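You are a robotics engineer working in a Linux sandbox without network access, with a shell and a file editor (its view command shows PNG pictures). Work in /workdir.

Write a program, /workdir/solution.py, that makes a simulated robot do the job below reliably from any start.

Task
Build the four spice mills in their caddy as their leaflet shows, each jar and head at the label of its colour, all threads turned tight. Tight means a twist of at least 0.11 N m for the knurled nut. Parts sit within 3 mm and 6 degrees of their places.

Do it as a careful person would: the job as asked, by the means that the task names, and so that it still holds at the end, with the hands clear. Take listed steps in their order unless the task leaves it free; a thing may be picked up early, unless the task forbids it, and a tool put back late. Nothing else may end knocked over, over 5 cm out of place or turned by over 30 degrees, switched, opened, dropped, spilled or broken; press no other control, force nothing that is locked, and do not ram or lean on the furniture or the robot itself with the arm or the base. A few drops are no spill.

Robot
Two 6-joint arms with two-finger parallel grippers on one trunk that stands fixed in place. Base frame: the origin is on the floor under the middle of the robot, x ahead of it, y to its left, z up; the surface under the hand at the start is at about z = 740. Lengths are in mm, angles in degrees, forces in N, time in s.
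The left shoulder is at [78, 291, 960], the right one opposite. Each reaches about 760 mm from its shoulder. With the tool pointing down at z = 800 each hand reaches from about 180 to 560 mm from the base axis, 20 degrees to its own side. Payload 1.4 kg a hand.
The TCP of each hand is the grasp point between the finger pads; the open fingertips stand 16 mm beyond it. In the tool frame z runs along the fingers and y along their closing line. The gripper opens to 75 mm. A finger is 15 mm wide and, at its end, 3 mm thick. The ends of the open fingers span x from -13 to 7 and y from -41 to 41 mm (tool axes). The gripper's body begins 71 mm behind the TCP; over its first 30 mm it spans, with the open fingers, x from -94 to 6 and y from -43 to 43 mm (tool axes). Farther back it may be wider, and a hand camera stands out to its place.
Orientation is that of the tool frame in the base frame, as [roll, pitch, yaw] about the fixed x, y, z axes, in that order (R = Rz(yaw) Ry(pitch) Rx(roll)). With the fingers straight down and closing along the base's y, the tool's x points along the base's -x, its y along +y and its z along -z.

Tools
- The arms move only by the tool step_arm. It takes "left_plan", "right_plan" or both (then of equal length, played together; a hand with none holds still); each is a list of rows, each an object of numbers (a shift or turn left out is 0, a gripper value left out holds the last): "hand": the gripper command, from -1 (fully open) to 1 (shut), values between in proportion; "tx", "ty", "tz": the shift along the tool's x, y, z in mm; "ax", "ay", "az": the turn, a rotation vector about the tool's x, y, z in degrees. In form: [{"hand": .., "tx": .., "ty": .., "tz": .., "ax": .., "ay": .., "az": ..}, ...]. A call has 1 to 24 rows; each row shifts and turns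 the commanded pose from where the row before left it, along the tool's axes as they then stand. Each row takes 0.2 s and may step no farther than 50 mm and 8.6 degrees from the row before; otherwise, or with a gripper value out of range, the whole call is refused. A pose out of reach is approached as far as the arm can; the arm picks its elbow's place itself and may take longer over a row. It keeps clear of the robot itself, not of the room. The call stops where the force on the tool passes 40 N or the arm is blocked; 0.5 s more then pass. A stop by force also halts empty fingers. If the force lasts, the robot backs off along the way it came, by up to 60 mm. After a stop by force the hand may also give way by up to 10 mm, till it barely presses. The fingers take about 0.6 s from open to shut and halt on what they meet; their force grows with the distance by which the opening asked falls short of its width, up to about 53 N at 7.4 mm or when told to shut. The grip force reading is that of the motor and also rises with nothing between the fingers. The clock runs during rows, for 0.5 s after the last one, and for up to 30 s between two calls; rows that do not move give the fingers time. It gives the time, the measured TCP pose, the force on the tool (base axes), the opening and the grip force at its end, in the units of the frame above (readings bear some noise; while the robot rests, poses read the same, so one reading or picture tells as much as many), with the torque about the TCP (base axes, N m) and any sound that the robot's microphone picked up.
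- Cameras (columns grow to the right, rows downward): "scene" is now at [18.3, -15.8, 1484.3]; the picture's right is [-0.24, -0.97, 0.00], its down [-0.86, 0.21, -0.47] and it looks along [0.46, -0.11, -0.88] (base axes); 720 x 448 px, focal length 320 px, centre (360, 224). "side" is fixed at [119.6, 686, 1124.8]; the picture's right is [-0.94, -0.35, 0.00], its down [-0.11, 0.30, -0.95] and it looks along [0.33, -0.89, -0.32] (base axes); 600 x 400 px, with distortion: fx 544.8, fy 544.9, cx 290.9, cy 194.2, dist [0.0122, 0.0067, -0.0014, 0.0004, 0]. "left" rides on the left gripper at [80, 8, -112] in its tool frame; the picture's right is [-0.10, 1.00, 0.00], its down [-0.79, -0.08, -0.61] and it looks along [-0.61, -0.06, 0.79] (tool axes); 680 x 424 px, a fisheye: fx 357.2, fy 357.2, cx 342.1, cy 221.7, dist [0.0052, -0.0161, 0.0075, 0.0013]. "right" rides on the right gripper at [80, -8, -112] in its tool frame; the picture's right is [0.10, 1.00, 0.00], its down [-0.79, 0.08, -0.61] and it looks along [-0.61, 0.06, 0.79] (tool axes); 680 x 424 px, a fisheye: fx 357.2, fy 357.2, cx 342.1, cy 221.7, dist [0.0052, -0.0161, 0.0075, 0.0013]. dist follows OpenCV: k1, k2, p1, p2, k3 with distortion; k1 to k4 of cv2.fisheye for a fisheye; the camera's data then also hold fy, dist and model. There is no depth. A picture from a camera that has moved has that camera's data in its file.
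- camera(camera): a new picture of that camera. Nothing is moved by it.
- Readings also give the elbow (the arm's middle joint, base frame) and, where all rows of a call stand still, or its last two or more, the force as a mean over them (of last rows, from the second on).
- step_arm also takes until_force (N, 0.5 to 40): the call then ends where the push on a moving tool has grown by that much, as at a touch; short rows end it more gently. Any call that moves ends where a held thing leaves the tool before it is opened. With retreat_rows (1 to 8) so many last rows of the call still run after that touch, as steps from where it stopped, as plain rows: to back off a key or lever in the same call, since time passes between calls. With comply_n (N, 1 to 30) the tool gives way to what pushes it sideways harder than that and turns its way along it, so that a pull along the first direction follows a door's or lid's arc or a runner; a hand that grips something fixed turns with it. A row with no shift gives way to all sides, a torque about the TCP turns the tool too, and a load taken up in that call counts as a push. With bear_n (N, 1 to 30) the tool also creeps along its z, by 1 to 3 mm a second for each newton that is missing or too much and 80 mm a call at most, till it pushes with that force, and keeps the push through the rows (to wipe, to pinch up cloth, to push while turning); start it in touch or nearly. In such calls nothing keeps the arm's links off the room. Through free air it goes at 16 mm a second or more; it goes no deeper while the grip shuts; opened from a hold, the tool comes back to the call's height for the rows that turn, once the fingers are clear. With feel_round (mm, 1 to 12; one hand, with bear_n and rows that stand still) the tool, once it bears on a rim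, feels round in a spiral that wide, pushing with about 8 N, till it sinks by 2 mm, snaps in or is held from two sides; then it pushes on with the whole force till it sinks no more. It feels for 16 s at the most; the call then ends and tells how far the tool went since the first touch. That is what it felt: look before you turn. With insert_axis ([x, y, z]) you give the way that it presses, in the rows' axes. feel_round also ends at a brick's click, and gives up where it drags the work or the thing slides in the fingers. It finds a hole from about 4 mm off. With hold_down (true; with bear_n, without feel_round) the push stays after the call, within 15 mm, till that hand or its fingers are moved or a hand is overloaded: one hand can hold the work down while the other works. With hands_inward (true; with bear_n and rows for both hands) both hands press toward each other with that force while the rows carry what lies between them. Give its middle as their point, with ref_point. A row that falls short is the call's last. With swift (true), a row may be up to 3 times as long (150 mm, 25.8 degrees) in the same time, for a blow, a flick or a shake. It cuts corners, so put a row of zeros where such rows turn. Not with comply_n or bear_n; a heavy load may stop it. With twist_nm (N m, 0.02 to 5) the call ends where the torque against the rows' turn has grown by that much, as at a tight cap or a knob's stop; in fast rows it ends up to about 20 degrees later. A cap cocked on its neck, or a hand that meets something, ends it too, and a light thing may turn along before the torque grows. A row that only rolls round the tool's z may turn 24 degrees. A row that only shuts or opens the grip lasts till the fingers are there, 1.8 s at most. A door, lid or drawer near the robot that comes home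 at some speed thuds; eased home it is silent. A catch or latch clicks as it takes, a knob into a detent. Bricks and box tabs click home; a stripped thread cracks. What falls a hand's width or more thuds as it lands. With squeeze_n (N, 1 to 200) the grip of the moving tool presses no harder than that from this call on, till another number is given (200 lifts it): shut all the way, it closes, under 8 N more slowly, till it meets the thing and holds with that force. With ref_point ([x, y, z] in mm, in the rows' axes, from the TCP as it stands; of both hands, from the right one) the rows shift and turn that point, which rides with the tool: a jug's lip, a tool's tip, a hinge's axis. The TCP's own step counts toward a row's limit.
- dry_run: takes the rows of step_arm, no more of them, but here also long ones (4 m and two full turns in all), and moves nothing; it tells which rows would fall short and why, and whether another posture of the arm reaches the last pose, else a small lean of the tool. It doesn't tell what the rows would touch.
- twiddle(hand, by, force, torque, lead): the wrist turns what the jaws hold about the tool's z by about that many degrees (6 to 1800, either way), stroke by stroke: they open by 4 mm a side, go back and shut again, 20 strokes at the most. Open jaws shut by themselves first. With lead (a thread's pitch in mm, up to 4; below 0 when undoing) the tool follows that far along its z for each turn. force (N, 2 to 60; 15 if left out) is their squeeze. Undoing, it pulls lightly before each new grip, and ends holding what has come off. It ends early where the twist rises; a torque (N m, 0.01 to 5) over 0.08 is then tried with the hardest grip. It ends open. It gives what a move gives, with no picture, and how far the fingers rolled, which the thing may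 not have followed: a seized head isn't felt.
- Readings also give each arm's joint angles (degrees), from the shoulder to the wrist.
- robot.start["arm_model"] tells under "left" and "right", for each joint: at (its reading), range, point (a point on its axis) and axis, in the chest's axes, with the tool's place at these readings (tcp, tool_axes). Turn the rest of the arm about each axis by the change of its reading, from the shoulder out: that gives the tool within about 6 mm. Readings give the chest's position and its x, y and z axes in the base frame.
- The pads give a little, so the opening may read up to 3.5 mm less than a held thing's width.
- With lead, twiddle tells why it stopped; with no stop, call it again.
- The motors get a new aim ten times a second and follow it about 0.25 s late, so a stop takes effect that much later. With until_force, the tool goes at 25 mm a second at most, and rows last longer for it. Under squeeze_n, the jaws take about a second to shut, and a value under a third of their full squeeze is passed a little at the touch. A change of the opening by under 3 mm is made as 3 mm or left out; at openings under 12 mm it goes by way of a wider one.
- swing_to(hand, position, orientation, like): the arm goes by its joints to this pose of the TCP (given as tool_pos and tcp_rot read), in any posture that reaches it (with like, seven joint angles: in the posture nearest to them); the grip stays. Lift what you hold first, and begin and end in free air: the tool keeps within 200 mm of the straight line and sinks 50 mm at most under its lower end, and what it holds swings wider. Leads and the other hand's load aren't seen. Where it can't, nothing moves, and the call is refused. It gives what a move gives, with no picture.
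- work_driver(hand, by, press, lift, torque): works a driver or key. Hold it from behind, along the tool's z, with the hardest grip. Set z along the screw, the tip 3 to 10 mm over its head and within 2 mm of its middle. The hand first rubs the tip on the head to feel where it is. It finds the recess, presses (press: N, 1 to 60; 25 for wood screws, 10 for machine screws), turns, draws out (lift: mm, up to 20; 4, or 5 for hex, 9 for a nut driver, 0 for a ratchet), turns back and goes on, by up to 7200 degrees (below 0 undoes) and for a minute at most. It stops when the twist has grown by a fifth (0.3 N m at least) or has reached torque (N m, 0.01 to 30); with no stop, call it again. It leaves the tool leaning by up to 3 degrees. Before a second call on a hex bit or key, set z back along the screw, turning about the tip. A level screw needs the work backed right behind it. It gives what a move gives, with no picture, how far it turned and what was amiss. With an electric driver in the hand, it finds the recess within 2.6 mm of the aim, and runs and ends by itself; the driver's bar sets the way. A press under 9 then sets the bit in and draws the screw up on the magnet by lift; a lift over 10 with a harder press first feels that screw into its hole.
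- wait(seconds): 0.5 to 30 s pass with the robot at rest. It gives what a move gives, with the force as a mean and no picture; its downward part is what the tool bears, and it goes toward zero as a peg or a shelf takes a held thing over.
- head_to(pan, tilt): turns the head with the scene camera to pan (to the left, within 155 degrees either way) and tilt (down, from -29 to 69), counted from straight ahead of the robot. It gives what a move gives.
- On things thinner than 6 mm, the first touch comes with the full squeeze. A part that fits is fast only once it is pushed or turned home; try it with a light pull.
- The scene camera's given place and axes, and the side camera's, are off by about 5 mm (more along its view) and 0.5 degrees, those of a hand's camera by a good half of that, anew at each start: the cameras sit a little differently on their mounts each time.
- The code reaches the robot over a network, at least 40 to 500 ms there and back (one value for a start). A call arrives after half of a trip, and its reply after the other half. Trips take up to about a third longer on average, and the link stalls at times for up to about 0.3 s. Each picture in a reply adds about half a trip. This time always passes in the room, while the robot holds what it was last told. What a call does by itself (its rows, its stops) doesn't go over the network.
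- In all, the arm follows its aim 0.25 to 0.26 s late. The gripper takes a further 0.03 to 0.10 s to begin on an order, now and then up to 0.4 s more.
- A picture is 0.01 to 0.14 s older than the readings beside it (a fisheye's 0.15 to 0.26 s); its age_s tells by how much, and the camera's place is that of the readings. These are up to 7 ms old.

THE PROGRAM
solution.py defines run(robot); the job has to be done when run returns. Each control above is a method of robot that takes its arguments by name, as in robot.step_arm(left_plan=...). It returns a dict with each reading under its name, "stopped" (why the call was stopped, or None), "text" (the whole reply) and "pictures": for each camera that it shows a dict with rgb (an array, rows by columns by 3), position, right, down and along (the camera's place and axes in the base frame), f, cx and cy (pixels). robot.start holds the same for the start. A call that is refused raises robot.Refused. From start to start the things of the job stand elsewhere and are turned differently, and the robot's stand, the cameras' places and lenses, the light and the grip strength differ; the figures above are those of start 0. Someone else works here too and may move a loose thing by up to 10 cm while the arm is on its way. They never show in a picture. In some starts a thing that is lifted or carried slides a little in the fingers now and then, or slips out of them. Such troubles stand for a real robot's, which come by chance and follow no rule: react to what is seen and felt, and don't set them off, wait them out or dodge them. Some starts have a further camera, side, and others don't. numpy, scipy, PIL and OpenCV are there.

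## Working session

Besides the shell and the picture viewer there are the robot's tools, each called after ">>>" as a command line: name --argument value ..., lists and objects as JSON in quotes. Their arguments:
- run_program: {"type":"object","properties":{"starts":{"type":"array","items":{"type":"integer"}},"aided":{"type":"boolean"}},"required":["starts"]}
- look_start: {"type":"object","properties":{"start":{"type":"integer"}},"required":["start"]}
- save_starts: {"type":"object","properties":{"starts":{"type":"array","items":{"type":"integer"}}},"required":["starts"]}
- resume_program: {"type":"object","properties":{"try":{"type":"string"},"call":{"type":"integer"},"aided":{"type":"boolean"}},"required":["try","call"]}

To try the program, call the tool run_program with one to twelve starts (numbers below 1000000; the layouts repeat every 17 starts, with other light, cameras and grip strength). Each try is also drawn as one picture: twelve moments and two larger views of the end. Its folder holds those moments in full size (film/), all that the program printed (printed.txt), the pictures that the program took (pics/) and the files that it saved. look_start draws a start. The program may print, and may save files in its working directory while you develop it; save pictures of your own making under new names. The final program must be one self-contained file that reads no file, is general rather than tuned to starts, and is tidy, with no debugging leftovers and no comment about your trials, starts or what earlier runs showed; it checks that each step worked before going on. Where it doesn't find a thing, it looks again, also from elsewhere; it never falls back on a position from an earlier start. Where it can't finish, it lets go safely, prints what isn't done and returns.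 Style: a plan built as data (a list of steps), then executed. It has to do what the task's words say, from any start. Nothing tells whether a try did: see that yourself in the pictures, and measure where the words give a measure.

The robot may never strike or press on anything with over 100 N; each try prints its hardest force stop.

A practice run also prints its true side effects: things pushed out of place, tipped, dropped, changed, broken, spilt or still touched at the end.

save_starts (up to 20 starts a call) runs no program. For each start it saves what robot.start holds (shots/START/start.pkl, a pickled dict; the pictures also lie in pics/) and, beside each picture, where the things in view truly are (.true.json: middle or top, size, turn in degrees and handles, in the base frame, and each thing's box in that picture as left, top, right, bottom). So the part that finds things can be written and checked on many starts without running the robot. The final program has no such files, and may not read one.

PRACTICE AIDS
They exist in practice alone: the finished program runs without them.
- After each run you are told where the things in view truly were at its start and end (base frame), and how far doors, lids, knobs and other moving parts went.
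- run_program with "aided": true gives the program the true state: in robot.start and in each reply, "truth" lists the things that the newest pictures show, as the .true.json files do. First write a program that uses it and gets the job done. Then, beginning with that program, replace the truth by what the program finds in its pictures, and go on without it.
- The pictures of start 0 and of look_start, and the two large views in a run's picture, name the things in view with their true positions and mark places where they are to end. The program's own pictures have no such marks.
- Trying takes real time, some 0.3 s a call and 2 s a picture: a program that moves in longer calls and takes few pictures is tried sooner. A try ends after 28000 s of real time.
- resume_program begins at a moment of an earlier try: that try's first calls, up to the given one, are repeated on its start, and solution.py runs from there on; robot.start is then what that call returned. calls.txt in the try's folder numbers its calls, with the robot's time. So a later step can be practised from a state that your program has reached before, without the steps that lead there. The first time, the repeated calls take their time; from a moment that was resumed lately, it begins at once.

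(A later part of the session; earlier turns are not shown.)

```bash
cd /workdir; cat src/80_steps.py dev/main.py dev/head.py
```

```text
# ---------------------------------------------------------------- the steps of the job

ORDER = list(WAYS_IN)


class Job(Skills):
    """The steps of the plan, and what to do when one goes wrong."""

    def __init__(self, robot):
        super().__init__(robot)
        self.caddy, self.tight, self.lost = None, [], []

    def loose(self, kind):
        return [part for part in self.room.parts(kind) if part not in self.mounted(kind)]

    def seat(self, colour, kind, below):
        """The place of a part in the mill of a colour, on the parts below it."""
        goal = Thing(kind, np.zeros(3))
        goal.supports, goal.colour = [self.caddy, *below], colour
        base = base_of(goal)
        goal.place = base.place + base.axes @ [0, self.pockets[colour] * (kind == "jar"), WAYS_IN[kind].seat]
        goal.axes = base.axes
        return goal

    def grips_on(self, thing, beside=None):
        return grips_on(self.room, self.arms, thing, self.room.without(thing) if beside is None else beside)

    def clear_way(self):
        """Move to the front those loose parts that the built mills would put out of reach."""
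        built = []
        for colour in COLOURS:
            jar = self.seat(colour, "jar", [])
            built += [jar, self.seat(colour, "head", [jar])]
        for part in [part for kind in ORDER[1:] for part in self.loose(kind)]:
            later = least_cost(self.grips_on(part, self.room.without(part, *self.room.parts("jar")) + built))
            takes = self.grips_on(part) if later > 7 else {}
            if least_cost(takes) < later - 3:
                stops = stops_for(self.room, self.arms, part, self.room.without(part) + built)
                _, take, put, stop = min(((*best_pair(takes, there), stop) for stop, there in stops), key=lambda leg: leg[0])
                note('CLEAR', part, part.place, round(later, 1), round(least_cost(takes), 1), stop.place)  #DEV
                if take:
                    self.take(part, take)
                    self.set_down(put, stop)

    def next_pair(self, kind):
        """The loose part and the seat for it that are the easiest now."""
        parts = self.loose(kind)
        goals = [self.seat(colour, kind, mill) for colour, mill in self.mills.items() if len(mill) == ORDER.index(kind)]
        if not parts:
            raise Trouble(f"no loose {kind} was found")
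        takes, gives = [self.grips_on(part) for part in parts], [self.grips_on(goal) for goal in goals]
        costs = np.array([[min(best_pair(take, give)[0], least_cost(take) + least_cost(give) + 8)
                           + 10 * HOPELESS * (part.colour not in (None, goal.colour))
                           for goal, give in zip(goals, gives)] for part, take in zip(parts, takes)])
        row, column = min(zip(*linear_sum_assignment(costs)), key=lambda pair: costs[pair])
        return parts[row], goals[column]

    def fetch(self, part, goal):
        """Take a part in a grip that serves its goal, by way of the table if need be; gives the grip for the goal."""
        for _ in range(3):
            take, give, end = plan_carry(self.room, self.arms, part, goal)
            note('CARRY', part, part.place, 'to', goal.colour, take.arm.side, 'lean', round(take.lean / DEG), [(round(np.arctan2(-g.rot[0, 1], g.rot[1, 1]) / DEG), g.rise, round(g.cost, 1)) for g in (take, give)], round(give.arc / DEG), '' if end is goal else end.place)  #DEV
            self.take(part, take)
            if end is goal:
                return give
            self.set_down(give, end)
        raise Trouble(f"no grip brings the {part} to its place")

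    def best_grip(self, thing):
        grips = self.grips_on(thing).values()
        if not grips:
            raise Trouble(f"no arm gets at the {thing}")
        return min(grips, key=lambda grip: grip.cost)

    def mounted(self, kind):
        return [part for mill in self.mills.values() for part in mill if part.kind == kind]

    def mount(self, kind, count):
        """See to it that so many parts of a kind are in their places."""
        while len(self.mounted(kind)) < count:
            part, goal = self.next_pair(kind)
            give = self.fetch(part, goal)
            if kind == "nut":
                self.start_thread(give, goal)
            else:
                self.insert(give, goal)
                self.let_go(give.arm, goal)
            give.arm.glide(*give.pose(goal, 30))
            if not self.sits_right(give.arm.look(), part):
                raise Trouble(f"the {part} does not sit right")
            self.unchecked = None
            self.leave(goal, give)

    def tighten(self):
        """Turn tight the nuts that are on their spindles."""
        for nut in [nut for nut in self.mounted("nut") if nut not in self.tight]:
            grip = self.grip = self.best_grip(nut)
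            note('TIGHTEN', grip.arm.side, 'lean', round(grip.lean / DEG), round(np.arctan2(-grip.rot[0, 1], grip.rot[1, 1]) / DEG), 'arc', round(grip.arc / DEG), round(grip.cost, 1))  #DEV
            self.travel(grip.arm, *grip.pose(nut, grip.rise), GRIPS["nut"].opening)
            self.seating(grip.arm.look(), nut)
            for rise in (45, 4):
                grip.arm.glide(*grip.pose(nut, rise))
            self.turn_tight(nut, grip)
            self.tight.append(nut)
            self.leave(nut, grip)

    def find_again(self, thing):
        """Look for a loose part round its last place, then all over the table."""
        views, known = [], self.room.without(thing)
        near = thing.place + lattice([-40, 40], [-50, 50], [0])
        near[:, 2] = TABLE
        for places in (near, lattice([300, 450, 600], np.arange(-520, 300, 160), [TABLE])):
            for place in places:
                views += self.look_at(place, nearby(views, place, 300), 280)
            for found in candidates(thing.kind, views, known, count=6)[:3]:
                views += self.look_at(found.place, nearby(views, found.place, 300))
                refine(found, nearby(views, found.place), hidden=covered_by(known))
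                note('candidate', found, found.place, round(found.score, 2), found.seen)  #DEV
                snap(f'candidate {found.kind} {found.score:.2f}', views[-1], found)  #DEV
                if found.score > SURE[thing.kind] and found.seen > 1:
                    thing.place, thing.axes, thing.supports = found.place, found.axes, ()
                    self.room.things.append(thing)
                    return
        raise Trouble(f"the {thing} cannot be found")

    def put_aside(self, arm):
        """Stand what the hand carries on a bare spot."""
        key = arm.side, self.grip.lean
        stops = [(there[key], stop) for stop, there in stops_for(self.room, self.arms, self.carried, self.room.things) if key in there]
        if not stops:
            raise Trouble(f"there is no spot for the {self.carried}")
        self.set_down(*min(stops, key=lambda stop: stop[0].cost))

    def free_hand(self):
        """Let the working hand draw up, empty."""
        arm = self.busy
        if arm is None:
            return
        if self.carried and not self.holds(arm, self.carried.kind):
            self.carried.place = self.in_hand(arm).place
            self.lost.append(self.carried)
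            self.carried = self.load = self.threaded = None
        if self.threaded:
            self.let_go(arm, self.threaded)
        elif not self.carried:
            arm.open(arm.width + 14)
        self.withdraw(arm)
        if self.carried:
            self.put_aside(arm)

    def examine(self, part):
        """Judge a part in its seat from other sides: leave it, take it off again or give it up as lost."""
        views, verdicts = [], []
        for _ in range(3):
            for view in self.look_at(part.place + 10 * UP, views, 200):
                views.append(view)
                try:
                    verdicts.append(self.sits_right(view, part))
                except Missing:
                    pass
            if sum(verdicts) == 2:
                break
        note('examined', part, verdicts)  #DEV
        if 2 * sum(verdicts) <= len(verdicts):
            if verdicts:
                self.take(part, self.best_grip(part))
            else:
                self.room.things.remove(part)
                self.lost.append(part)
            for mill in self.mills.values():
                mill[:] = [other for other in mill if other is not part]
        self.unchecked = None

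    def find_caddy_again(self):
        """Find where the caddy stands now, and move with it what it holds."""
        views = []
        for y in (-120, -40, 40, 120) * 2:
            place = self.caddy.place + self.caddy.axes @ [0, y, FLOOR]
            views += self.look_at(place, nearby(views, place, 350), 280)
        found = find_caddy(views, 0)
        note('caddy again', found.place - self.caddy.place, found.score)  #DEV
        if found.score < FAINT:
            raise Trouble("the caddy was not found")
        rot = found.axes @ self.caddy.axes.T
        for thing in [part for mill in self.mills.values() for part in mill] + [self.caddy]:
            thing.place, thing.axes = found.place + rot @ (thing.place - self.caddy.place), rot @ thing.axes

    def recover(self, trouble):
        """Free the hand, and find what has gone astray."""
        if self.grip:
            self.room.failed.append(self.grip)
        missing = trouble.thing if isinstance(trouble, Missing) else None
        if missing in self.room.things and missing.kind in ORDER and missing in self.loose(missing.kind):
            self.room.things.remove(missing)
            self.lost.append(missing)
        self.free_hand()
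        if missing and missing is self.caddy:
            self.find_caddy_again()
        if missing in self.mounted("nut") and missing not in self.tight:
            self.unchecked = missing
        if self.unchecked:
            self.examine(self.unchecked)
            self.free_hand()
        while self.lost:
            self.find_again(self.lost[0])
            self.lost.pop(0)

    def perform(self, action, *details):
        """Do one step, and try again from a safe state when it goes wrong."""
        trouble, self.room.failed = None, []
        for _ in range(7):
            try:
                if trouble:
                    self.recover(trouble)
                getattr(self, action)(*details)
                return
            except Trouble as new:
                trouble = new
                print(f"{action}: {trouble}")
                note('TROUBLE', trouble)  #DEV
                checkpoint(self); DEV.get('halt') and 1 / 0  #DEV
        raise trouble

    def give_up(self):
        """Put down what is in hand and draw back, as far as that can be done."""
        for action in (self.free_hand, self.park):
            try:
                action()
            except Trouble as trouble:
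                print(trouble)

    def undone(self):
        missing = [f"the {colour} mill's {kind}" for colour, mill in self.mills.items() for kind in ORDER[len(mill):]]
        return missing + [f"tightening the {nut.supports[1].colour} mill's nut" for nut in self.mounted("nut") if nut not in self.tight]


MILLS = (1, 2, 3, 4)
PLAN = ([("survey",)]
        + [step for count in MILLS for step in (("clear_way",), ("mount", "jar", count))]
        + [("mount", kind, count) for kind in ("ring", "cone", "head") for count in MILLS]
        + [step for count in MILLS for step in (("mount", "nut", count), ("tighten",))]
        + [("park",)])


def run(robot):
    job, first = Job(Counted(robot)), 0
    if RESUME:
        job = resume(robot, *RESUME); first = job.step
    t0 = _time.time()
    try:
        for job.step in range(first, len(PLAN)):
            checkpoint(job)
            note('STEP', job.step, PLAN[job.step], 'robot time', job.arms['right'].reply['time'], 'real', round(_time.time() - t0))
            job.perform(*PLAN[job.step])
    except Trouble as trouble:
        note('GAVE UP', trouble)
        job.give_up()
        print("Not done:", len(job.undone()))
    else:
        checkpoint(job); note('DONE', 'robot time', job.arms['right'].reply['time'], 'real', round(_time.time() - t0)); print('done')
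import pickle, os, copy, time as _time
import numpy as np
np.set_printoptions(precision=2, suppress=True, linewidth=220, legacy='1.25')
DEV = {'calls': 0, 'n': 0}
def note(*a):
    if DEV.get('quiet'): return
    if DEV.get('stdout'): print(*a); return
    with open('log.txt', 'a') as f: print(f"[{DEV['calls']}]", *a, file=f)
class Counted:
    def __init__(s, r): s.r = r; s.start = r.start; s.Refused = r.Refused
    def __getattr__(s, k):
        f = getattr(s.r, k)
        def g(**kw):
            out = f(**kw); DEV['calls'] += 1; return out
        return g
def slim(v):
    return {k: x for k, x in vars(v).items() if k not in ('field', 'mask')}
def freeze(o):
    "object graph -> plain data, so that it can be read under another module name"
    import io
    class P(pickle.Pickler):
        def persistent_id(s, x):
            if isinstance(x, type) and x.__name__ in ('Thing', 'Arm', 'Chain', 'Room', 'Hands', 'Job', 'View', 'Grip', 'Mill'): return x.__name__
            if type(x).__name__ in ('Counted', 'FakeRobot', 'SimRobot'): return 'robot'
    b = io.BytesIO(); P(b).dump(o); return b.getvalue()
def thaw(data, robot=None):
    import io
    class U(pickle.Unpickler):
        def persistent_load(s, k): return robot if k == 'robot' else (globals().get('Job', globals()['Hands']) if k == 'Hands' else globals()[k])
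    return U(io.BytesIO(data)).load()
def checkpoint(job):
    open(f"state_{DEV['calls']:04d}.pkl", 'wb').write(freeze(job))
    pickle.dump(DEV.get('trace', []), open('trace.pkl', 'wb'))
def snap(tag, view, *things):
    "picture with outlines"
    import cv2
    os.makedirs('snaps', exist_ok=True); DEV['n'] += 1
    U = []
    for t in things:
        pts, _ = outline(OUTLINES[t.kind], (view.place - t.place) @ t.axes); U.append(view.project(t.place + pts @ t.axes.T))
    c = (U[0].min(0) + U[0].max(0)) / 2; r = max(60, (U[0].max(0) - U[0].min(0)).max() * .75)
    s = 330 / (2 * r); M = np.array([[-s, 0, 165 + s * c[0]], [0, -s, 165 + s * c[1]]])
    im = cv2.warpAffine((255 * (view.rgb / 255.) ** .7).astype(np.uint8), M, (330, 330), flags=cv2.INTER_CUBIC)[..., ::-1].copy()
    for u, col in zip(U, ((0, 255, 255), (255, 0, 255), (0, 255, 0), (255, 255, 0))):
        for p in u @ M[:, :2].T + M[:, 2]:
            if np.abs(p).max() < 1000: cv2.circle(im, (int(p[0] * 16), int(p[1] * 16)), 10, col, -1, cv2.LINE_AA, 4)
    cv2.putText(im, f"{DEV['calls']} {tag}", (3, 12), 0, .42, (0, 255, 0))
    name = f"snaps/{DEV['calls']:04d}_{DEV['n']:03d}_{tag.replace(' ', '_')}"
    cv2.imwrite(name + '.png', im)
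    open(name + '.pkl', 'wb').write(freeze((slim(view), things)))
def resume(robot, run, call):
    DEV['calls'] = call
    job = thaw(open(f'/workdir/runs/{run}/state_{call:04d}.pkl', 'rb').read(), Counted(robot))
    return job
def felt(arm):
    r = arm.reply; s = arm.side
    extra = [k + str(v) for k, v in r.items() if not (k.startswith(('left', 'right', 'chest', 'head')) or k in ('time', 'text', 'pictures', 'stopped'))]
    return f"F{np.array(r[s + '_ft_force'])} Mz{r[s + '_moment'][2]} w{arm.width} g{r[s + '_grasp_force']} {extra or ''}"
```

```bash
cd /workdir; cp -r src dev/src_022b; cat dev/w5.py dev/p2.py dev/s1.py dev/lib.py dev/lg.sh dev/sm.py dev/w3.py
```

```text
from s1 import *
I=[]
for run in sorted(glob.glob('/workdir/runs/011_start*')):
    run=run.split('/')[-1]
    if not glob.glob(f'/workdir/runs/{run}/state_*.pkl'): continue
    j=state(run); V=views(run); L=[t for t in j.room.things if t.kind=='leaflet'][0]
    Z,Y=np.meshgrid(np.arange(340,-20,-1.5),np.arange(330,-330,-1.5),indexing='ij')
    P=L.place+np.dstack([0*Y,Y,Z])@L.axes.T; S=[]
    for v in V:
        px=v.project(P); m=v.shows(px)&(((P-v.place)@v.axes)[...,2]>50); im=sample(v.rgb,px).astype(float); im[~m]=np.nan; S.append(im)
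    im=bright(np.nan_to_num(np.nanmedian(S,0)))[...,::-1].copy()
    for y in (-215,215): cv2.line(im,(int((330-y)/1.5),0),(int((330-y)/1.5),300),(0,255,0),1)
    cv2.line(im,(0,int(30/1.5)),(440,int(30/1.5)),(0,255,0),1)
    cv2.putText(im,run[9:]+f' {((L.place-j.caddy.place)@j.caddy.axes)[0]:.0f} {L.yaw/DEG-j.caddy.yaw/DEG:.1f}',(5,15),0,.5,(0,0,255)); I.append(im)
I+=[I[0]*0]*2
cv2.imwrite('/workdir/v/a.png',np.vstack([np.hstack(I[k:k+4]) for k in range(0,12,4)]))
from s1 import *
def fresh(run):
    j=state(run); j.mills={c:[] for c in COLOURS}; j.tight=[]; j.lost=[]
    def take(t,g): j.carried=t; j.room.things.remove(t)
    def let_go(arm,goal):
        t=j.carried; t.place,t.axes,t.supports=goal.place,goal.axes,goal.supports; j.room.things.append(t)
    j.take=take; j.let_go=let_go; j.set_down=lambda g,s:let_go(None,s); j.insert=lambda *a:0; j.start_thread=lambda g,goal:let_go(None,goal)
    j.seating=lambda *a:(0,0); j.leave=j.turn_tight=j.travel=j.park=lambda *a:0
    for a in j.arms.values(): a.glide=a.look=lambda *a:0
    return j
for n in sys.argv[1:]:
    print('==',n); j=fresh('011_start'+n); t0=time.time()
    try:
        for s in PLAN[1:]: getattr(j,s[0])(*s[1:])
    except Trouble as e: print('FAIL',e)
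    print('time',time.time()-t0)
from lib import *
def state(run,k=-1):
    f=sorted(glob.glob(f'/workdir/runs/{run}/state_*.pkl'))[k]; return thaw(open(f,'rb').read())
def views(run): return [mkview(d) for d in thaw(open(f'/workdir/runs/{run}/views.pkl','rb').read())]
if __name__=='__main__':
  for run in sorted(glob.glob('/workdir/runs/011_start*')):
    run=run.split('/')[-1]; n=int(run.split('start')[1])
    if not glob.glob(f'/workdir/runs/{run}/state_*.pkl'): continue
    j=state(run); T=truth(n); A=[];B=[];bad=[];dy=[]
    for t in j.room.things:
        c=[u for u in T if u['name'].endswith(t.kind)]
        if not c: continue
        u=min(c,key=lambda u:np.hypot(*(t.place[:2]-u['centre'][:2]))); A.append(t.place[:2]); B.append(u['centre'][:2])
        name={'sea':'blue','pink':'red','pepper':'black','dill':'green'}.get(u['name'].split()[0],u['name'].split()[0])
        if t.colour and name!=t.colour: bad.append(u['name'])
        if t.kind=='jar': dy.append(wrap(t.yaw/DEG-u['yaw'],90))
    A=np.array(A);B=np.array(B); M,_=cv2.estimateAffinePartial2D(A,B,ransacReprojThreshold=4); e=np.linalg.norm(A@M[:,:2].T+M[:,2]-B,axis=1)
    print(n,len(A),'err',e.mean().round(2),e.max().round(1),'scale',np.hypot(*M[0,:2]).round(4),'yaw',np.array(dy)+np.degrees(M[1,0]),bad,list(j.pockets),'min score',{k:round(min(t.score for t in j.room.things if t.kind==k),2) for k in TOPS})
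import os; os.environ['OMP_NUM_THREADS']='1'
import pickle, glob, json, sys, time
sys.path.insert(0,'/workdir'); sys.path.insert(0,'/workdir/dev')
exec(open('/workdir/dev/head.py').read()); DEV['stdout']=True
for f in sorted(glob.glob('/workdir/src/*.py')): exec(compile(open(f).read(),f,'exec'))
cv2.setNumThreads(1)
from mont import mont
from plot import plot
np.set_printoptions(precision=2,suppress=True,linewidth=200)
class FakeRobot:
    def __init__(s,n): s.start=pickle.load(open(f'/workdir/shots/{n%17}/start.pkl','rb'))
def mkview(d):
    v=View.__new__(View); v.__dict__.update(d); return v
def truth(n):
    T={}
    for f in glob.glob(f'/workdir/shots/{n%17}/pics/*.true.json'):
        for t in json.load(open(f))['things']: T[(t['name'],tuple(t['centre']))]=t
    return list(T.values())
def save(name,rgb): cv2.imwrite('/workdir/v/'+name+'.png',np.clip(rgb[...,::-1] if rgb.ndim==3 else rgb,0,255).astype(np.uint8))

def load(run,n=23):
    "calibrated views + arms of a survey log (cached)"
    st=int(run.split('start')[1]); f=f'/workdir/runs/{run}/cal2.pkl'
    arms={s:Arm(FakeRobot(st),s) for s in ('left','right')}
    V=[mkview(v) for v in pickle.load(open(f'/workdir/runs/{run}/log.pkl','rb'))[0]]
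    if not os.path.exists(f):
        calibrate(arms,V[:n])
        for v in V[n:]:
            a=arms[v.side]; v.tcp,v.tool=a.chain.pose(v.joints+a.offsets); v.place=v.tcp+v.tool@a.mount[0]; v.axes=v.tool@a.mount[1]
        pickle.dump(([(v.tcp,v.tool,v.place,v.axes) for v in V],{s:(a.offsets,a.mount,a.chain.tilt,a.chain.shift) for s,a in arms.items()}),open(f,'wb'))
    P,C=pickle.load(open(f,'rb'))
    for v,p in zip(V,P): v.tcp,v.tool,v.place,v.axes=p
    for s,a in arms.items(): a.offsets,a.mount,a.chain.tilt,a.chain.shift=C[s]
    return V,arms
def bright(rgb,g=.7): return (255*(rgb/255.)**g).astype(np.uint8)
def overlay(v,edges,place,axes=np.eye(3),r=50,size=330,centre=None,dots=True):
    pts,_=outline(edges,(v.place-place)@axes); uv=v.project(place+pts@axes.T)
    c=(uv.min(0)+uv.max(0))/2 if centre is None else v.project(centre)
    if r is None: r=(uv.max(0)-uv.min(0)).max()*.6+4
    s=size/(2*r); M=np.array([[-s,0,size/2+s*c[0]],[0,-s,size/2+s*c[1]]])
    im=cv2.warpAffine(bright(v.rgb),M,(size,size),flags=cv2.INTER_CUBIC)[...,::-1].copy()
    if dots:
        for p in uv@M[:,:2].T+M[:,2]: cv2.circle(im,(int(p[0]*16),int(p[1]*16)),14,(0,255,255),-1,cv2.LINE_AA,4)
    return im
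def snaps(run,key=''):
    out=[]
    for f in sorted(glob.glob(f'/workdir/runs/{run}/snaps/*{key}*.pkl')):
        d,things=thaw(open(f,'rb').read()); out.append((os.path.basename(f)[:-4],mkview(d),things))
    return out
#!/bin/bash
# lg.sh RUN first last : log lines between two calls
awk -v a=$2 -v b=$3 '{n=substr($1,2,length($1)-2)+0; if(n>=a&&n<=b)print}' /workdir/runs/$1/log.txt | grep -v "neighbours" | cut -c1-${4:-170}
# sm.py RUN start:call ... : last snap at or before each call
import sys,glob,cv2,numpy as np
I=[]
for a in sys.argv[2:]:
    s,c=a.split(':'); F=[f for f in sorted(glob.glob(f'/workdir/runs/{sys.argv[1]}_start{s}/snaps/*.png')) if int(f.split('/')[-1][:4])<=int(c)]
    im=cv2.imread(F[-1]); cv2.putText(im,s,(3,325),0,.5,(0,255,0)); I.append(im)
n=min(4,len(I))
while len(I)%n: I.append(I[0]*0)
cv2.imwrite('/workdir/v/a.png',np.vstack([np.hstack(I[k:k+n]) for k in range(0,len(I),n)]))
from s1 import *
def draw(j,mark=None):
    im=np.full((600,900,3),255,np.uint8); f=lambda p:(int(450-(p[1]-j.caddy.place[1])),int(300-(p[0]-j.caddy.place[0])))
    X,Y=np.meshgrid(300-np.arange(600.),450-np.arange(900.),indexing='ij'); P=np.dstack([X,Y,0*X])+j.caddy.place+5*UP
    for t in j.room.things:
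        im[t.distance(P)<0]={'jar':(200,120,0),'head':(0,0,200),'ring':(0,160,0),'cone':(150,0,150),'nut':(0,140,220)}.get(t.kind,(190,190,190))
        if t.kind in TOPS and not t.supports: cv2.putText(im,f'{t.kind} {t.place[0]:.0f},{t.place[1]:.0f}',f(t.place+[-25,40,0]),0,.35,(0,0,0))
    return im
if __name__=='__main__':
    I=[draw(state(r)) for r in ('022_start22','022_start24')]
    cv2.imwrite('/workdir/v/a.png',np.hstack(I))
    print([ (round(t.yaw/DEG),t.place.round()) for t in state('022_start24').room.parts('jar')])
```

```bash
cd /workdir; ls runs; ls runs/022_start19 | head -40; for s in 19 21 23; do echo == $s; grep -n "TROUBLE" runs/022_start$s/log.txt | head -8 | cut -c1-160; done
```

```text
002_start1
003_start0
004_start0
004_start17
004_start2
005_start1
005_start5
006_start1
007_start1
008_start0
008_start10
008_start11
008_start12
008_start15
008_start3
008_start4
008_start8
008_start9
009_start0
010_start0
011_start0
011_start1
011_start10
011_start11
011_start13
011_start14
011_start16
011_start2
011_start3
011_start5
011_start6
011_start7
012_start0
013_start0
014_start0
015_start0
016_start0
017_start0
018_start0
019_start0
020_start0
020_start1
021_start1
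022_start19
022_start20
022_start21
022_start22
022_start23
022_start24
022_start25
022_start26
calls.txt
film
film.png
log.txt
pics
printed.txt
snaps
solution.py
state_0000.pkl
state_0079.pkl
state_0100.pkl
state_0131.pkl
state_0161.pkl
state_0188.pkl
state_0219.pkl
state_0245.pkl
state_0270.pkl
state_0292.pkl
state_0300.pkl
state_0327.pkl
state_0338.pkl
state_0375.pkl
state_0388.pkl
state_0420.pkl
state_0444.pkl
state_0452.pkl
state_0477.pkl
state_0498.pkl
state_0518.pkl
state_0539.pkl
state_0563.pkl
state_0592.pkl
state_0717.pkl
state_0744.pkl
state_0868.pkl
state_0879.pkl
state_0899.pkl
state_0926.pkl
state_0978.pkl
state_1124.pkl
== 19
193:[300] TROUBLE the fingers do not get down to the ring
226:[338] TROUBLE the red jar is not where it was
263:[388] TROUBLE the red jar is not where it was
315:[452] TROUBLE the fingers do not get down to the cone
553:[879] TROUBLE a pose lies out of the right arm's reach
568:[899] TROUBLE a pose lies out of the left arm's reach
586:[926] TROUBLE a pose lies out of the right arm's reach
695:[1135] TROUBLE the fingers did not get hold of the nut
== 21
247:[350] TROUBLE the cone is not where it was
460:[614] TROUBLE the blue head sticks on its way in
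484:[620] TROUBLE the right arm was stopped: stopped in row 12 (right hand): the held thing left the tool; the commanded pose is now the measured one
620:[841] TROUBLE the green head is not where it was
648:[865] TROUBLE the right arm was stopped: stopped in row 16 (right hand): the held thing left the tool; the commanded pose is now the measured one
655:[939] TROUBLE the nut cannot be found
684:[994] TROUBLE the right arm was stopped: stopped in row 14 (right hand): the arm was blocked; the commanded pose is now the measured one
691:[1073] TROUBLE the nut cannot be found
== 23
78:[157] TROUBLE the fingers do not get down to the red jar
133:[203] TROUBLE the left arm was stopped: stopped in row 9 (left hand): the held thing left the tool; the commanded pose is now the measured one
141:[220] TROUBLE the black jar is not where it was
165:[268] TROUBLE the fingers do not get down to the black jar
173:[281] TROUBLE the fingers do not get down to the black jar
181:[295] TROUBLE the fingers do not get down to the black jar
189:[308] TROUBLE the fingers do not get down to the black jar
224:[353] TROUBLE the fingers do not get down to the ring
```

```bash
cd /workdir; dev/lg.sh 022_start23 255 310 190 | head -40; grep -n TROUBLE runs/022_start23/log.txt | tail -n +9 | cut -c1-170
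```

```text
[257] CARRY black jar [320.  70. 740.] to black right lean 5 [(60, 65.0, 0.0), (0, 65.0, 0.2)] 180 
[261] spot black jar [-0.34  0.57 -0.  ] -1.5 1.39
[263] spot black jar [ 0.24  1.12 -0.  ] -0.3 1.37
[265] spot black jar [-1.03  0.16 -0.  ] 0.1 1.51
[268] take miss [-2.16  3.04  5.93  0.51 -0.2   0.42] F[ 2.1  2.8 -0.4] Mz-0.02 w69.6 g0.0 
[268] TROUBLE the fingers do not get down to the black jar
[271] CARRY black jar [318.87  71.86 740.  ] to black right lean 5 [(-32, 65.0, 0.9), (0, 65.0, 0.2)] 180 
[271] TIGHT WAY -2.9 least 18.4 at 89 of 92
[274] spot black jar [-0.92  0.21 -0.  ] 0.4 1.13
[276] spot black jar [ 0.11  0.6  -0.  ] 0.2 1.05
[278] spot black jar [-0.1   0.58 -0.  ] 0.1 1.02
[281] take miss [-3.66  2.6  -0.94 -0.1  -0.23  1.37] F[1.8 2.6 0.3] Mz-0.04 w67.9 g0.1 
[281] TROUBLE the fingers do not get down to the black jar
[284] CARRY black jar [317.96  73.24 740.  ] to black right lean 5 [(149, 65.0, 1.1), (0, 65.0, 0.2)] 180 
[284] TIGHT WAY -4.4 least 18.3 at 2 of 122
[288] spot black jar [-0.22 -0.92 -0.  ] 0.4 1.07
[290] spot black jar [-0.49  0.69 -0.  ] 0.1 1.1
[292] spot black jar [-0.02 -0.67 -0.  ] 0.2 1.3
[295] take miss [-5.09  3.12 -0.17  0.21  0.59  1.61] F[ 2.8  2.4 -0.8] Mz0.05 w66.8 g0.0 
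[295] TROUBLE the fingers do not get down to the black jar
[298] CARRY black jar [317.23  72.34 740.  ] to black right lean 30 [(60, 65.0, 0.6), (0, 65.0, 1.2)] 180 
[298] TIGHT WAY -3.7 least 19.8 at 2 of 68
[301] spot black jar [ 1.91 -2.75 -0.  ] -0.7 1.28
[303] spot black jar [-1.86  2.75 -0.  ] -0.0 1.15
[305] spot black jar [-0.28  0.37 -0.  ] -0.1 1.11
[308] take miss [-4.3   3.56 -0.76  0.14  0.04  0.94] F[ 2.4  2.8 -0.9] Mz0.04 w66.8 g0.1 
[308] TROUBLE the fingers do not get down to the black jar
230:[362] TROUBLE the fingers do not get down to the ring
236:[371] TROUBLE the fingers do not get down to the ring
242:[381] TROUBLE the fingers do not get down to the ring
395:[559] TROUBLE the cone is not where it was
601:[808] TROUBLE the fingers do not get down to the nut
658:[850] TROUBLE a pose lies out of the right arm's reach
672:[930] TROUBLE the nut cannot be found
679:[1002] TROUBLE the nut cannot be found
686:[1078] TROUBLE the nut cannot be found
693:[1151] TROUBLE the nut cannot be found
700:[1224] TROUBLE the nut cannot be found
```

```bash
cd /workdir; cat dev/t2.py; cat dev/st1.py
```

```text
from lib import *
run,side=sys.argv[1:3]; lo,hi=map(int,sys.argv[3:5])
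T=pickle.load(open(f'/workdir/runs/{run}/trace.pkl','rb'))
for t in T:
    if t[0]==side and lo<=t[1]<=hi: print(t[1],len(t[6]),'q',np.degrees(t[4]).round(),'dq',np.degrees(t[4]-t[2]).round(1),'lag',np.degrees(t[5]-t[4]).round(1),'used',np.degrees(t[8]).round(1),int(t[9]))
import re,sys,glob,collections
for run in sorted(glob.glob(f'/workdir/runs/{sys.argv[1]}_*')):
    out=[];kind=None;n=0
    for l in open(run+'/log.txt'):
        if 'CARRY' in l or 'STEP' in l:
            if kind and n: out.append(f'{kind[0]}{n}')
            n=0
            if 'CARRY' in l: kind=re.search(r'(jar|ring|cone|head|nut)',l).group(1)
        m=re.search(r'lower ([\d.]+) ',l)
        if m and kind and abs(float(m.group(1))-{'jar':20.5,'ring':10.8,'cone':39,'head':13.5,'nut':10.3}[kind])<.01: n+=1
    print(run[-7:],' '.join(out))
```

```bash
cd /workdir/dev; python t2.py 022_start23 right 60 160 | cut -c1-200; grep -n "swing_to" ../runs/022_start23/calls.txt | head -5 | cut -c1-200; sed -n 70,82p ../runs/022_start23/calls.txt | cut -c1-170
```

```text
64 13 q [ -8.  41.  70.  46.  84. -25.] dq [ 32.1  47.1 -32.1 -24.6  -0.4  -2.4] lag [ 0.1  1.8 -1.9 -0.8 -0.5 -0.5] used [ 0.5  1.2 -1.3 -1.2 -0.9 -0.7] 0
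67 29 q [ -8.   9. 115.  53. 113.  95.] dq [  0.3 -31.4  45.6   6.5  28.8 119.8] lag [ 0.3  1.3  0.6 -0.6  1.1  1. ] used [ 0.5  1.2  0.8 -1.2  0.9  0.7] 0
70 33 q [ 39.  50.  51.  46.  62. -45.] dq [  47.2   40.3  -64.4   -6.5  -51.  -140.2] lag [ 0.5  1.6 -1.  -0.7 -0.9 -0.8] used [ 0.5  1.2 -1.3 -1.2 -0.9 -0.7] 0
72 14 q [46. 53. 54. 28. 92. -1.] dq [  6.7   3.1   2.6 -18.6  30.4  44.5] lag [ 0.4  1.7 -1.3 -0.6  0.9  0.5] used [ 0.5  1.2 -1.3 -1.2  0.9  0.7] 0
74 11 q [ 34.  53.  48.  52.  88. -12.] dq [-11.5   0.2  -5.5  24.4  -3.7 -11. ] lag [-0.2  1.6 -1.2  1.  -0.8 -0.5] used [-0.5  1.2 -1.3 -1.2 -0.9 -0.7] 0
77 25 q [-19.  52.  52.  65.  63. -79.] dq [-53.   -0.7   3.7  12.7 -25.1 -66.9] lag [-0.1  1.6 -1.2 -1.  -0.9 -0.7] used [-0.5  1.2 -1.3 -1.2 -0.9 -0.7] 0
79 19 q [-42.   5. 124.  46.  63. -88.] dq [-22.9 -47.5  72.2 -19.   -0.2  -9.5] lag [-0.4  0.9  1.1 -1.3 -1.1 -0.7] used [-0.5  1.2  0.8 -1.2 -0.9 -0.7] 0
82 28 q [ 62.  50.  54.  61.  89. -22.] dq [103.5  45.2 -69.4  15.2  25.6  66.7] lag [-0.   1.4 -0.8 -1.5  1.   0.6] used [ 0.5  1.2 -1.3 -1.2  0.9  0.7] 0
84 6 q [ 61.  51.  58.  57.  89. -21.] dq [-0.9  0.5  3.9 -4.5  0.2  0.6] lag [-0.5  1.7  0.5 -0.9  0.9  1. ] used [-0.5  1.2  0.8 -1.2  0.9  0.7] 1
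86 8 q [ 61.  53.  63.  50.  89. -20.] dq [ 0.5  2.5  4.9 -7.1  0.2  0.6] lag [ 0.5  1.6  1.3 -1.5  0.8  0.7] used [ 0.5  1.4  0.7 -1.   0.9  0.8] 0
88 7 q [ 61.  53.  64.  49.  89. -20.] dq [ 0.   0.1  0.8 -0.6 -0.   0.7] lag [ 0.4  2.   0.5 -0.7  0.8  0.8] used [ 0.5  1.4  1.3 -1.   0.8  0.8] 1
90 8 q [ 62.  53.  58.  58.  89. -21.] dq [ 0.  -1.1 -6.3  8.7 -0.5 -1.3] lag [ 0.4 -2.8 -1.8  1.3 -0.9 -0.6] used [ 0.4 -1.4 -1.3  1.4 -0.9 -0.7] 1
91 7 q [ 61.  52.  53.  62.  88. -21.] dq [-0.5 -1.  -4.3  4.4 -0.2 -0.3] lag [-0.4 -3.  -0.8  0.7 -0.7 -0.4] used [-0.5 -1.7 -1.6  1.3 -0.9 -0.7] 1
93 21 q [15. 33. 83. 51. 95. 15.] dq [-45.8 -18.6  29.9 -10.8   6.6  35.7] lag [-0.1  1.1 -1.8 -1.1  0.8  0.8] used [-0.4  1.5 -1.3 -1.   0.9  0.9] 0
95 5 q [16. 36. 83. 49. 94. 14.] dq [ 0.6  2.8 -0.2 -2.2 -0.6 -0.3] lag [ 0.4  1.1 -1.4 -0.9 -0.9 -0.7] used [ 0.5  1.5 -1.3 -1.  -0.8 -0.6] 1
96 4 q [15. 36. 85. 47. 94. 14.] dq [-0.6  0.6  1.6 -2.4 -0.1 -0.3] lag [-0.3  1.1  0.8 -1.1 -0.8 -0.4] used [-0.5  1.3  0.7 -1.  -0.8 -0.6] 1
98 5 q [16. 38. 84. 46. 94. 15.] dq [ 0.4  1.6 -0.5 -0.6 -0.   0.5] lag [ 0.5  1.3 -1.8 -0.6 -0.8  0.7] used [ 0.5  1.2 -1.3 -1.  -0.8  0.9] 0
100 4 q [16. 38. 84. 46. 94. 16.] dq [ 0.1  0.3 -0.5 -0.1  0.1  1. ] lag [ 0.4  1.1 -1.3 -1.2 -0.9  0.5] used [ 0.5  1.2 -1.8 -1.  -0.8  0.9] 0
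101 5 q [16. 39. 84. 46. 94. 15.] dq [ 0.   0.6 -0.  -0.  -0.1 -1. ] lag [ 0.4  1.  -1.3 -1.1 -0.9 -0.6] used [ 0.4  1.2 -1.3 -1.2 -0.9 -0.5] 0
102 8 q [16. 39. 84. 46. 94. 14.] dq [ 0.   0.4  0.1 -0.3 -0.1 -0.4] lag [ 0.3  1.8 -1.4 -1.3 -0.8 -0.7] used [ 0.4  1.2 -1.3 -1.  -0.9 -0.5] 0
103 8 q [16. 39. 84. 46. 94. 14.] dq [-0.   0.1 -0.1  0.1 -0.1 -0.3] lag [ 0.4  1.9 -1.3 -1.7 -0.7 -1. ] used [ 0.3  1.2 -1.4 -1.  -0.8 -0.5] 0
104 5 q [15. 39. 83. 47. 95. 15.] dq [-0.4 -0.8 -0.5  0.9  0.6  0.7] lag [-0.4 -2.6 -1.2  1.3  0.7  0.7] used [-0.4 -2.1 -1.3  1.   0.9  0.9] 0
106 3 q [15. 39. 83. 47. 95. 15.] dq [-0.1 -0.1  0.1 -0.  -0.1  0.2] lag [-0.4 -2.5 -1.3  1.2  0.8  0.8] used [-0.4 -2.6 -1.2  1.   0.7  0.9] 0
107 4 q [15. 39. 84. 47. 95. 15.] dq [ 0.   0.3  0.3  0.2  0.  -0.3] lag [-0.4  1.4 -1.5  1.1  0.8 -0.7] used [-0.4  1.2 -1.3  1.2  0.8 -0.5] 0
108 4 q [15. 39. 84. 47. 95. 14.] dq [-0.   0.4 -0.  -0.  -0.  -0.1] lag [-0.4  1.2 -1.8  1.2  0.7 -0.6] used [-0.4  1.2 -1.3  1.1  0.8 -0.5] 0
109 8 q [15. 41. 83. 47. 95. 14.] dq [-0.   1.4 -0.8  0.  -0.1 -0. ] lag [-0.3  1.3 -1.7  1.2  0.8 -0.6] used [-0.4  1.2 -1.3  1.2  0.7 -0.6] 0
110 6 q [16. 40. 86. 43. 95. 14.] dq [ 0.5 -0.7  2.9 -3.6  0.1 -0.1] lag [ 0.4 -2.   1.2 -1.8  0.6 -0.6] used [ 0.5 -2.1  0.7 -1.   0.8 -0.5] 0
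112 6 q [16. 35. 86. 45. 95. 14.] dq [ 0.2 -4.5  0.2  2.1  0.6 -0.2] lag [ 0.5 -2.2  1.   0.8  0.8 -0.5] used [ 0.5 -2.1  0.7  1.   0.9 -0.5] 1
114 4 q [16. 34. 84. 48. 95. 14.] dq [ 0.  -1.1 -2.1  2.8 -0.3  0. ] lag [ 0.4 -2.1 -1.   0.8 -0.9 -0.5] used [ 0.5 -2.2 -1.3  0.9 -0.8 -0.5] 1
115 5 q [16. 33. 82. 51. 95. 15.] dq [ 0.  -1.5 -1.9  3.5 -0.2  0.5] lag [ 0.5 -2.  -1.5  1.1 -0.7  0.6] used [ 0.5 -2.2 -1.2  0.9 -0.9  0.9] 1
116 16 q [-39.  -6. 100.  67.  87. -23.] dq [-55.  -39.1  18.4  15.7  -7.9 -37.6] lag [-0.2 -1.2  1.   1.  -0.6 -0.4] used [-0.4 -2.1  0.8  1.  -0.8 -0.6] 0
149 25 q [54. 58. 40. 56. 92. -1.] dq [ 93.   64.5 -60.2 -10.9   5.1  22.3] lag [ 0.1  1.5 -1.  -0.7  1.1  0.6] used [ 0.5  1.2 -1.3 -1.   0.9  0.8] 0
151 6 q [53. 59. 44. 52. 92. -1.] dq [-0.8  0.5  3.3 -3.5  0.2  0.3] lag [-0.4  2.1  0.4 -0.6  1.   0.7] used [-0.4  1.2  0.8 -1.   0.9  0.8] 1
153 9 q [54. 61. 50. 45. 92. -0.] dq [ 0.5  2.   6.8 -7.4  0.2  0.3] lag [ 0.5  1.5  0.9 -1.6  1.   0.5] used [ 0.5  1.5  0.6 -0.8  0.9  0.7] 0
155 6 q [54. 61. 51. 44. 92.  0.] dq [ 0.   0.4  0.3 -0.7  0.1  0.6] lag [ 0.4  1.5  0.6 -0.9  0.9  0.5] used [ 0.5  1.5  0.9 -0.8  1.   0.7] 1
156 4 q [54. 61. 51. 44. 92. -0.] dq [ 0.   0.   0.  -0.1 -0.  -0.5] lag [ 0.4  1.5  0.6 -1.2  0.9 -0.8] used [ 0.4  1.5  0.6 -0.9  0.9 -0.6] 1
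157 4 q [54. 61. 51. 44. 92. -0.] dq [ 0.   0.2  0.3 -0.3  0.  -0.4] lag [ 0.4  1.3  0.3 -1.1  0.8 -0.5] used [ 0.4  1.5  0.6 -1.   0.9 -0.7] 1
159 8 q [53. 60. 42. 53. 92. -1.] dq [-0.5 -1.5 -8.6  9.5  0.  -0.2] lag [-0.3 -1.7 -1.1  0.9  0.8 -0.5] used [-0.4 -2.  -1.4  1.   0.9 -0.6] 1
160 7 q [54. 59. 38. 60. 92. -0.] dq [ 0.5 -1.1 -4.8  6.8 -0.2  0.3] lag [ 0.4 -2.2 -1.8  1.5 -0.9  0.6] used [ 0.5 -1.9 -1.2  0.9 -0.8  0.7] 1
1:1 0.8 s swing_to
3:3 5.3 s swing_to
203:203 456.7 s swing_to
70 171.1 s step_arm
71 171.1 s camera
72 174.6 s step_arm
73 174.6 s camera
74 177.7 s step_arm
75 177.8 s camera
76 183.3 s step_arm
77 184.3 s step_arm
78 184.3 s camera
79 189.0 s step_arm
80 189.0 s camera
81 224.5 s step_arm
82 225.9 s step_arm
```

```bash
cd /workdir/dev; python t2.py 022_start23 right 161 312 | cut -c1-200 | awk 'NR%2==1' | cut -d' ' -f1,2,3- | sed 's/dq \[[^]]*\]//' | head -40
```

```text
162 24 q [-39.  -6. 100.  67.  87. -23.]  lag [-0.4 -1.4  1.2  0.8 -0.9 -0.6] used [-0.4 -2.   0.6  1.2 -0.8 -0.6] 0
262 5 q [56. 51. 59. 60. 92. -5.]  lag [ 1.   0.9  0.6 -0.5  1.1  1.4] used [ 0.4  1.5  0.6 -1.   0.9  0.6] 1
266 7 q [56. 54. 65. 53. 92. -4.]  lag [ 1.2  0.5  0.4 -1.1  1.   1.2] used [ 0.7  0.9  0.4 -0.8  1.   0.9] 1
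268 7 q [56. 53. 65. 52. 92. -4.]  lag [ 1.5 -3.1  0.4 -0.3  0.8  1. ] used [ 1.  -2.4  0.6 -0.7  0.8  1.1] 1
271 8 q [56. 50. 52. 69. 92. -4.]  lag [ 1.6 -3.1 -1.2  1.1  1.   1. ] used [ 1.  -2.8 -1.6  1.4  1.   1.1] 1
275 6 q [53. 45. 69. 61. 97. 82.]  lag [ 1.7  1.   0.5 -0.5  0.9  0. ] used [ 1.   0.9  0.5 -0.8  1.  -0.2] 1
279 8 q [53. 48. 74. 53. 97. 83.]  lag [ 1.6  0.9  0.4 -0.5 -0.9  1.3] used [ 1.   0.9  0.9 -0.9 -0.9  1.1] 1
281 6 q [53. 48. 74. 53. 97. 83.]  lag [ 1.6 -2.9  0.6 -0.5 -0.6 -0.3] used [ 1.  -2.9  0.6 -0.5 -0.6 -0.1] 1
284 5 q [52. 44. 65. 66. 97. 83.]  lag [ 1.8 -2.7 -1.8  1.7  1.   1.1] used [ 1.  -2.7 -1.6  1.4  1.   1.3] 1
289 5 q [ 60.  45.  70.  62.  87. -91.]  lag [ 1.6  0.9  0.9 -0.9 -0.7  1.1] used [ 1.   1.   0.4 -0.5 -0.8  1.2] 1
293 6 q [ 60.  48.  75.  53.  87. -92.]  lag [ 1.6  1.   0.3 -0.4  1.  -0. ] used [ 1.   0.9  0.7 -0.9  1.  -0.2] 1
295 8 q [ 60.  47.  75.  53.  88. -90.]  lag [ 1.7 -2.7  0.3 -0.5  1.   1.4] used [ 1.  -2.7  0.2 -0.5  1.2  1.4] 1
298 5 q [ 59.  43.  67.  65.  88. -89.]  lag [ 1.7 -2.5 -1.8  1.7 -0.6  1.1] used [ 1.  -2.7 -1.8  1.6 -0.7  1.5] 1
302 5 q [ 55.  27. 103.  17.  90.  -4.]  lag [ 1.6  0.6  1.  -1.1  1.   1.1] used [ 1.   1.   0.6 -0.6  1.1  1.3] 1
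306 8 q [ 56.  32. 107.   8.  91.  -3.]  lag [ 1.7  0.5  0.5 -0.4  1.   0.9] used [ 1.   0.8  1.2 -0.8  1.3  1. ] 1
308 8 q [ 56.  31. 107.   8.  91.  -3.]  lag [ 1.7 -2.7  0.7 -0.9  0.8  0.9] used [ 1.  -2.7  0.9 -1.   0.8  0.9] 1
311 5 q [ 55.  24. 102.  20.  91.  -3.]  lag [ 1.7 -2.8 -1.4  1.5  0.8  1. ] used [ 1.  -2.7 -1.5  1.4  0.8  1.3] 1
```

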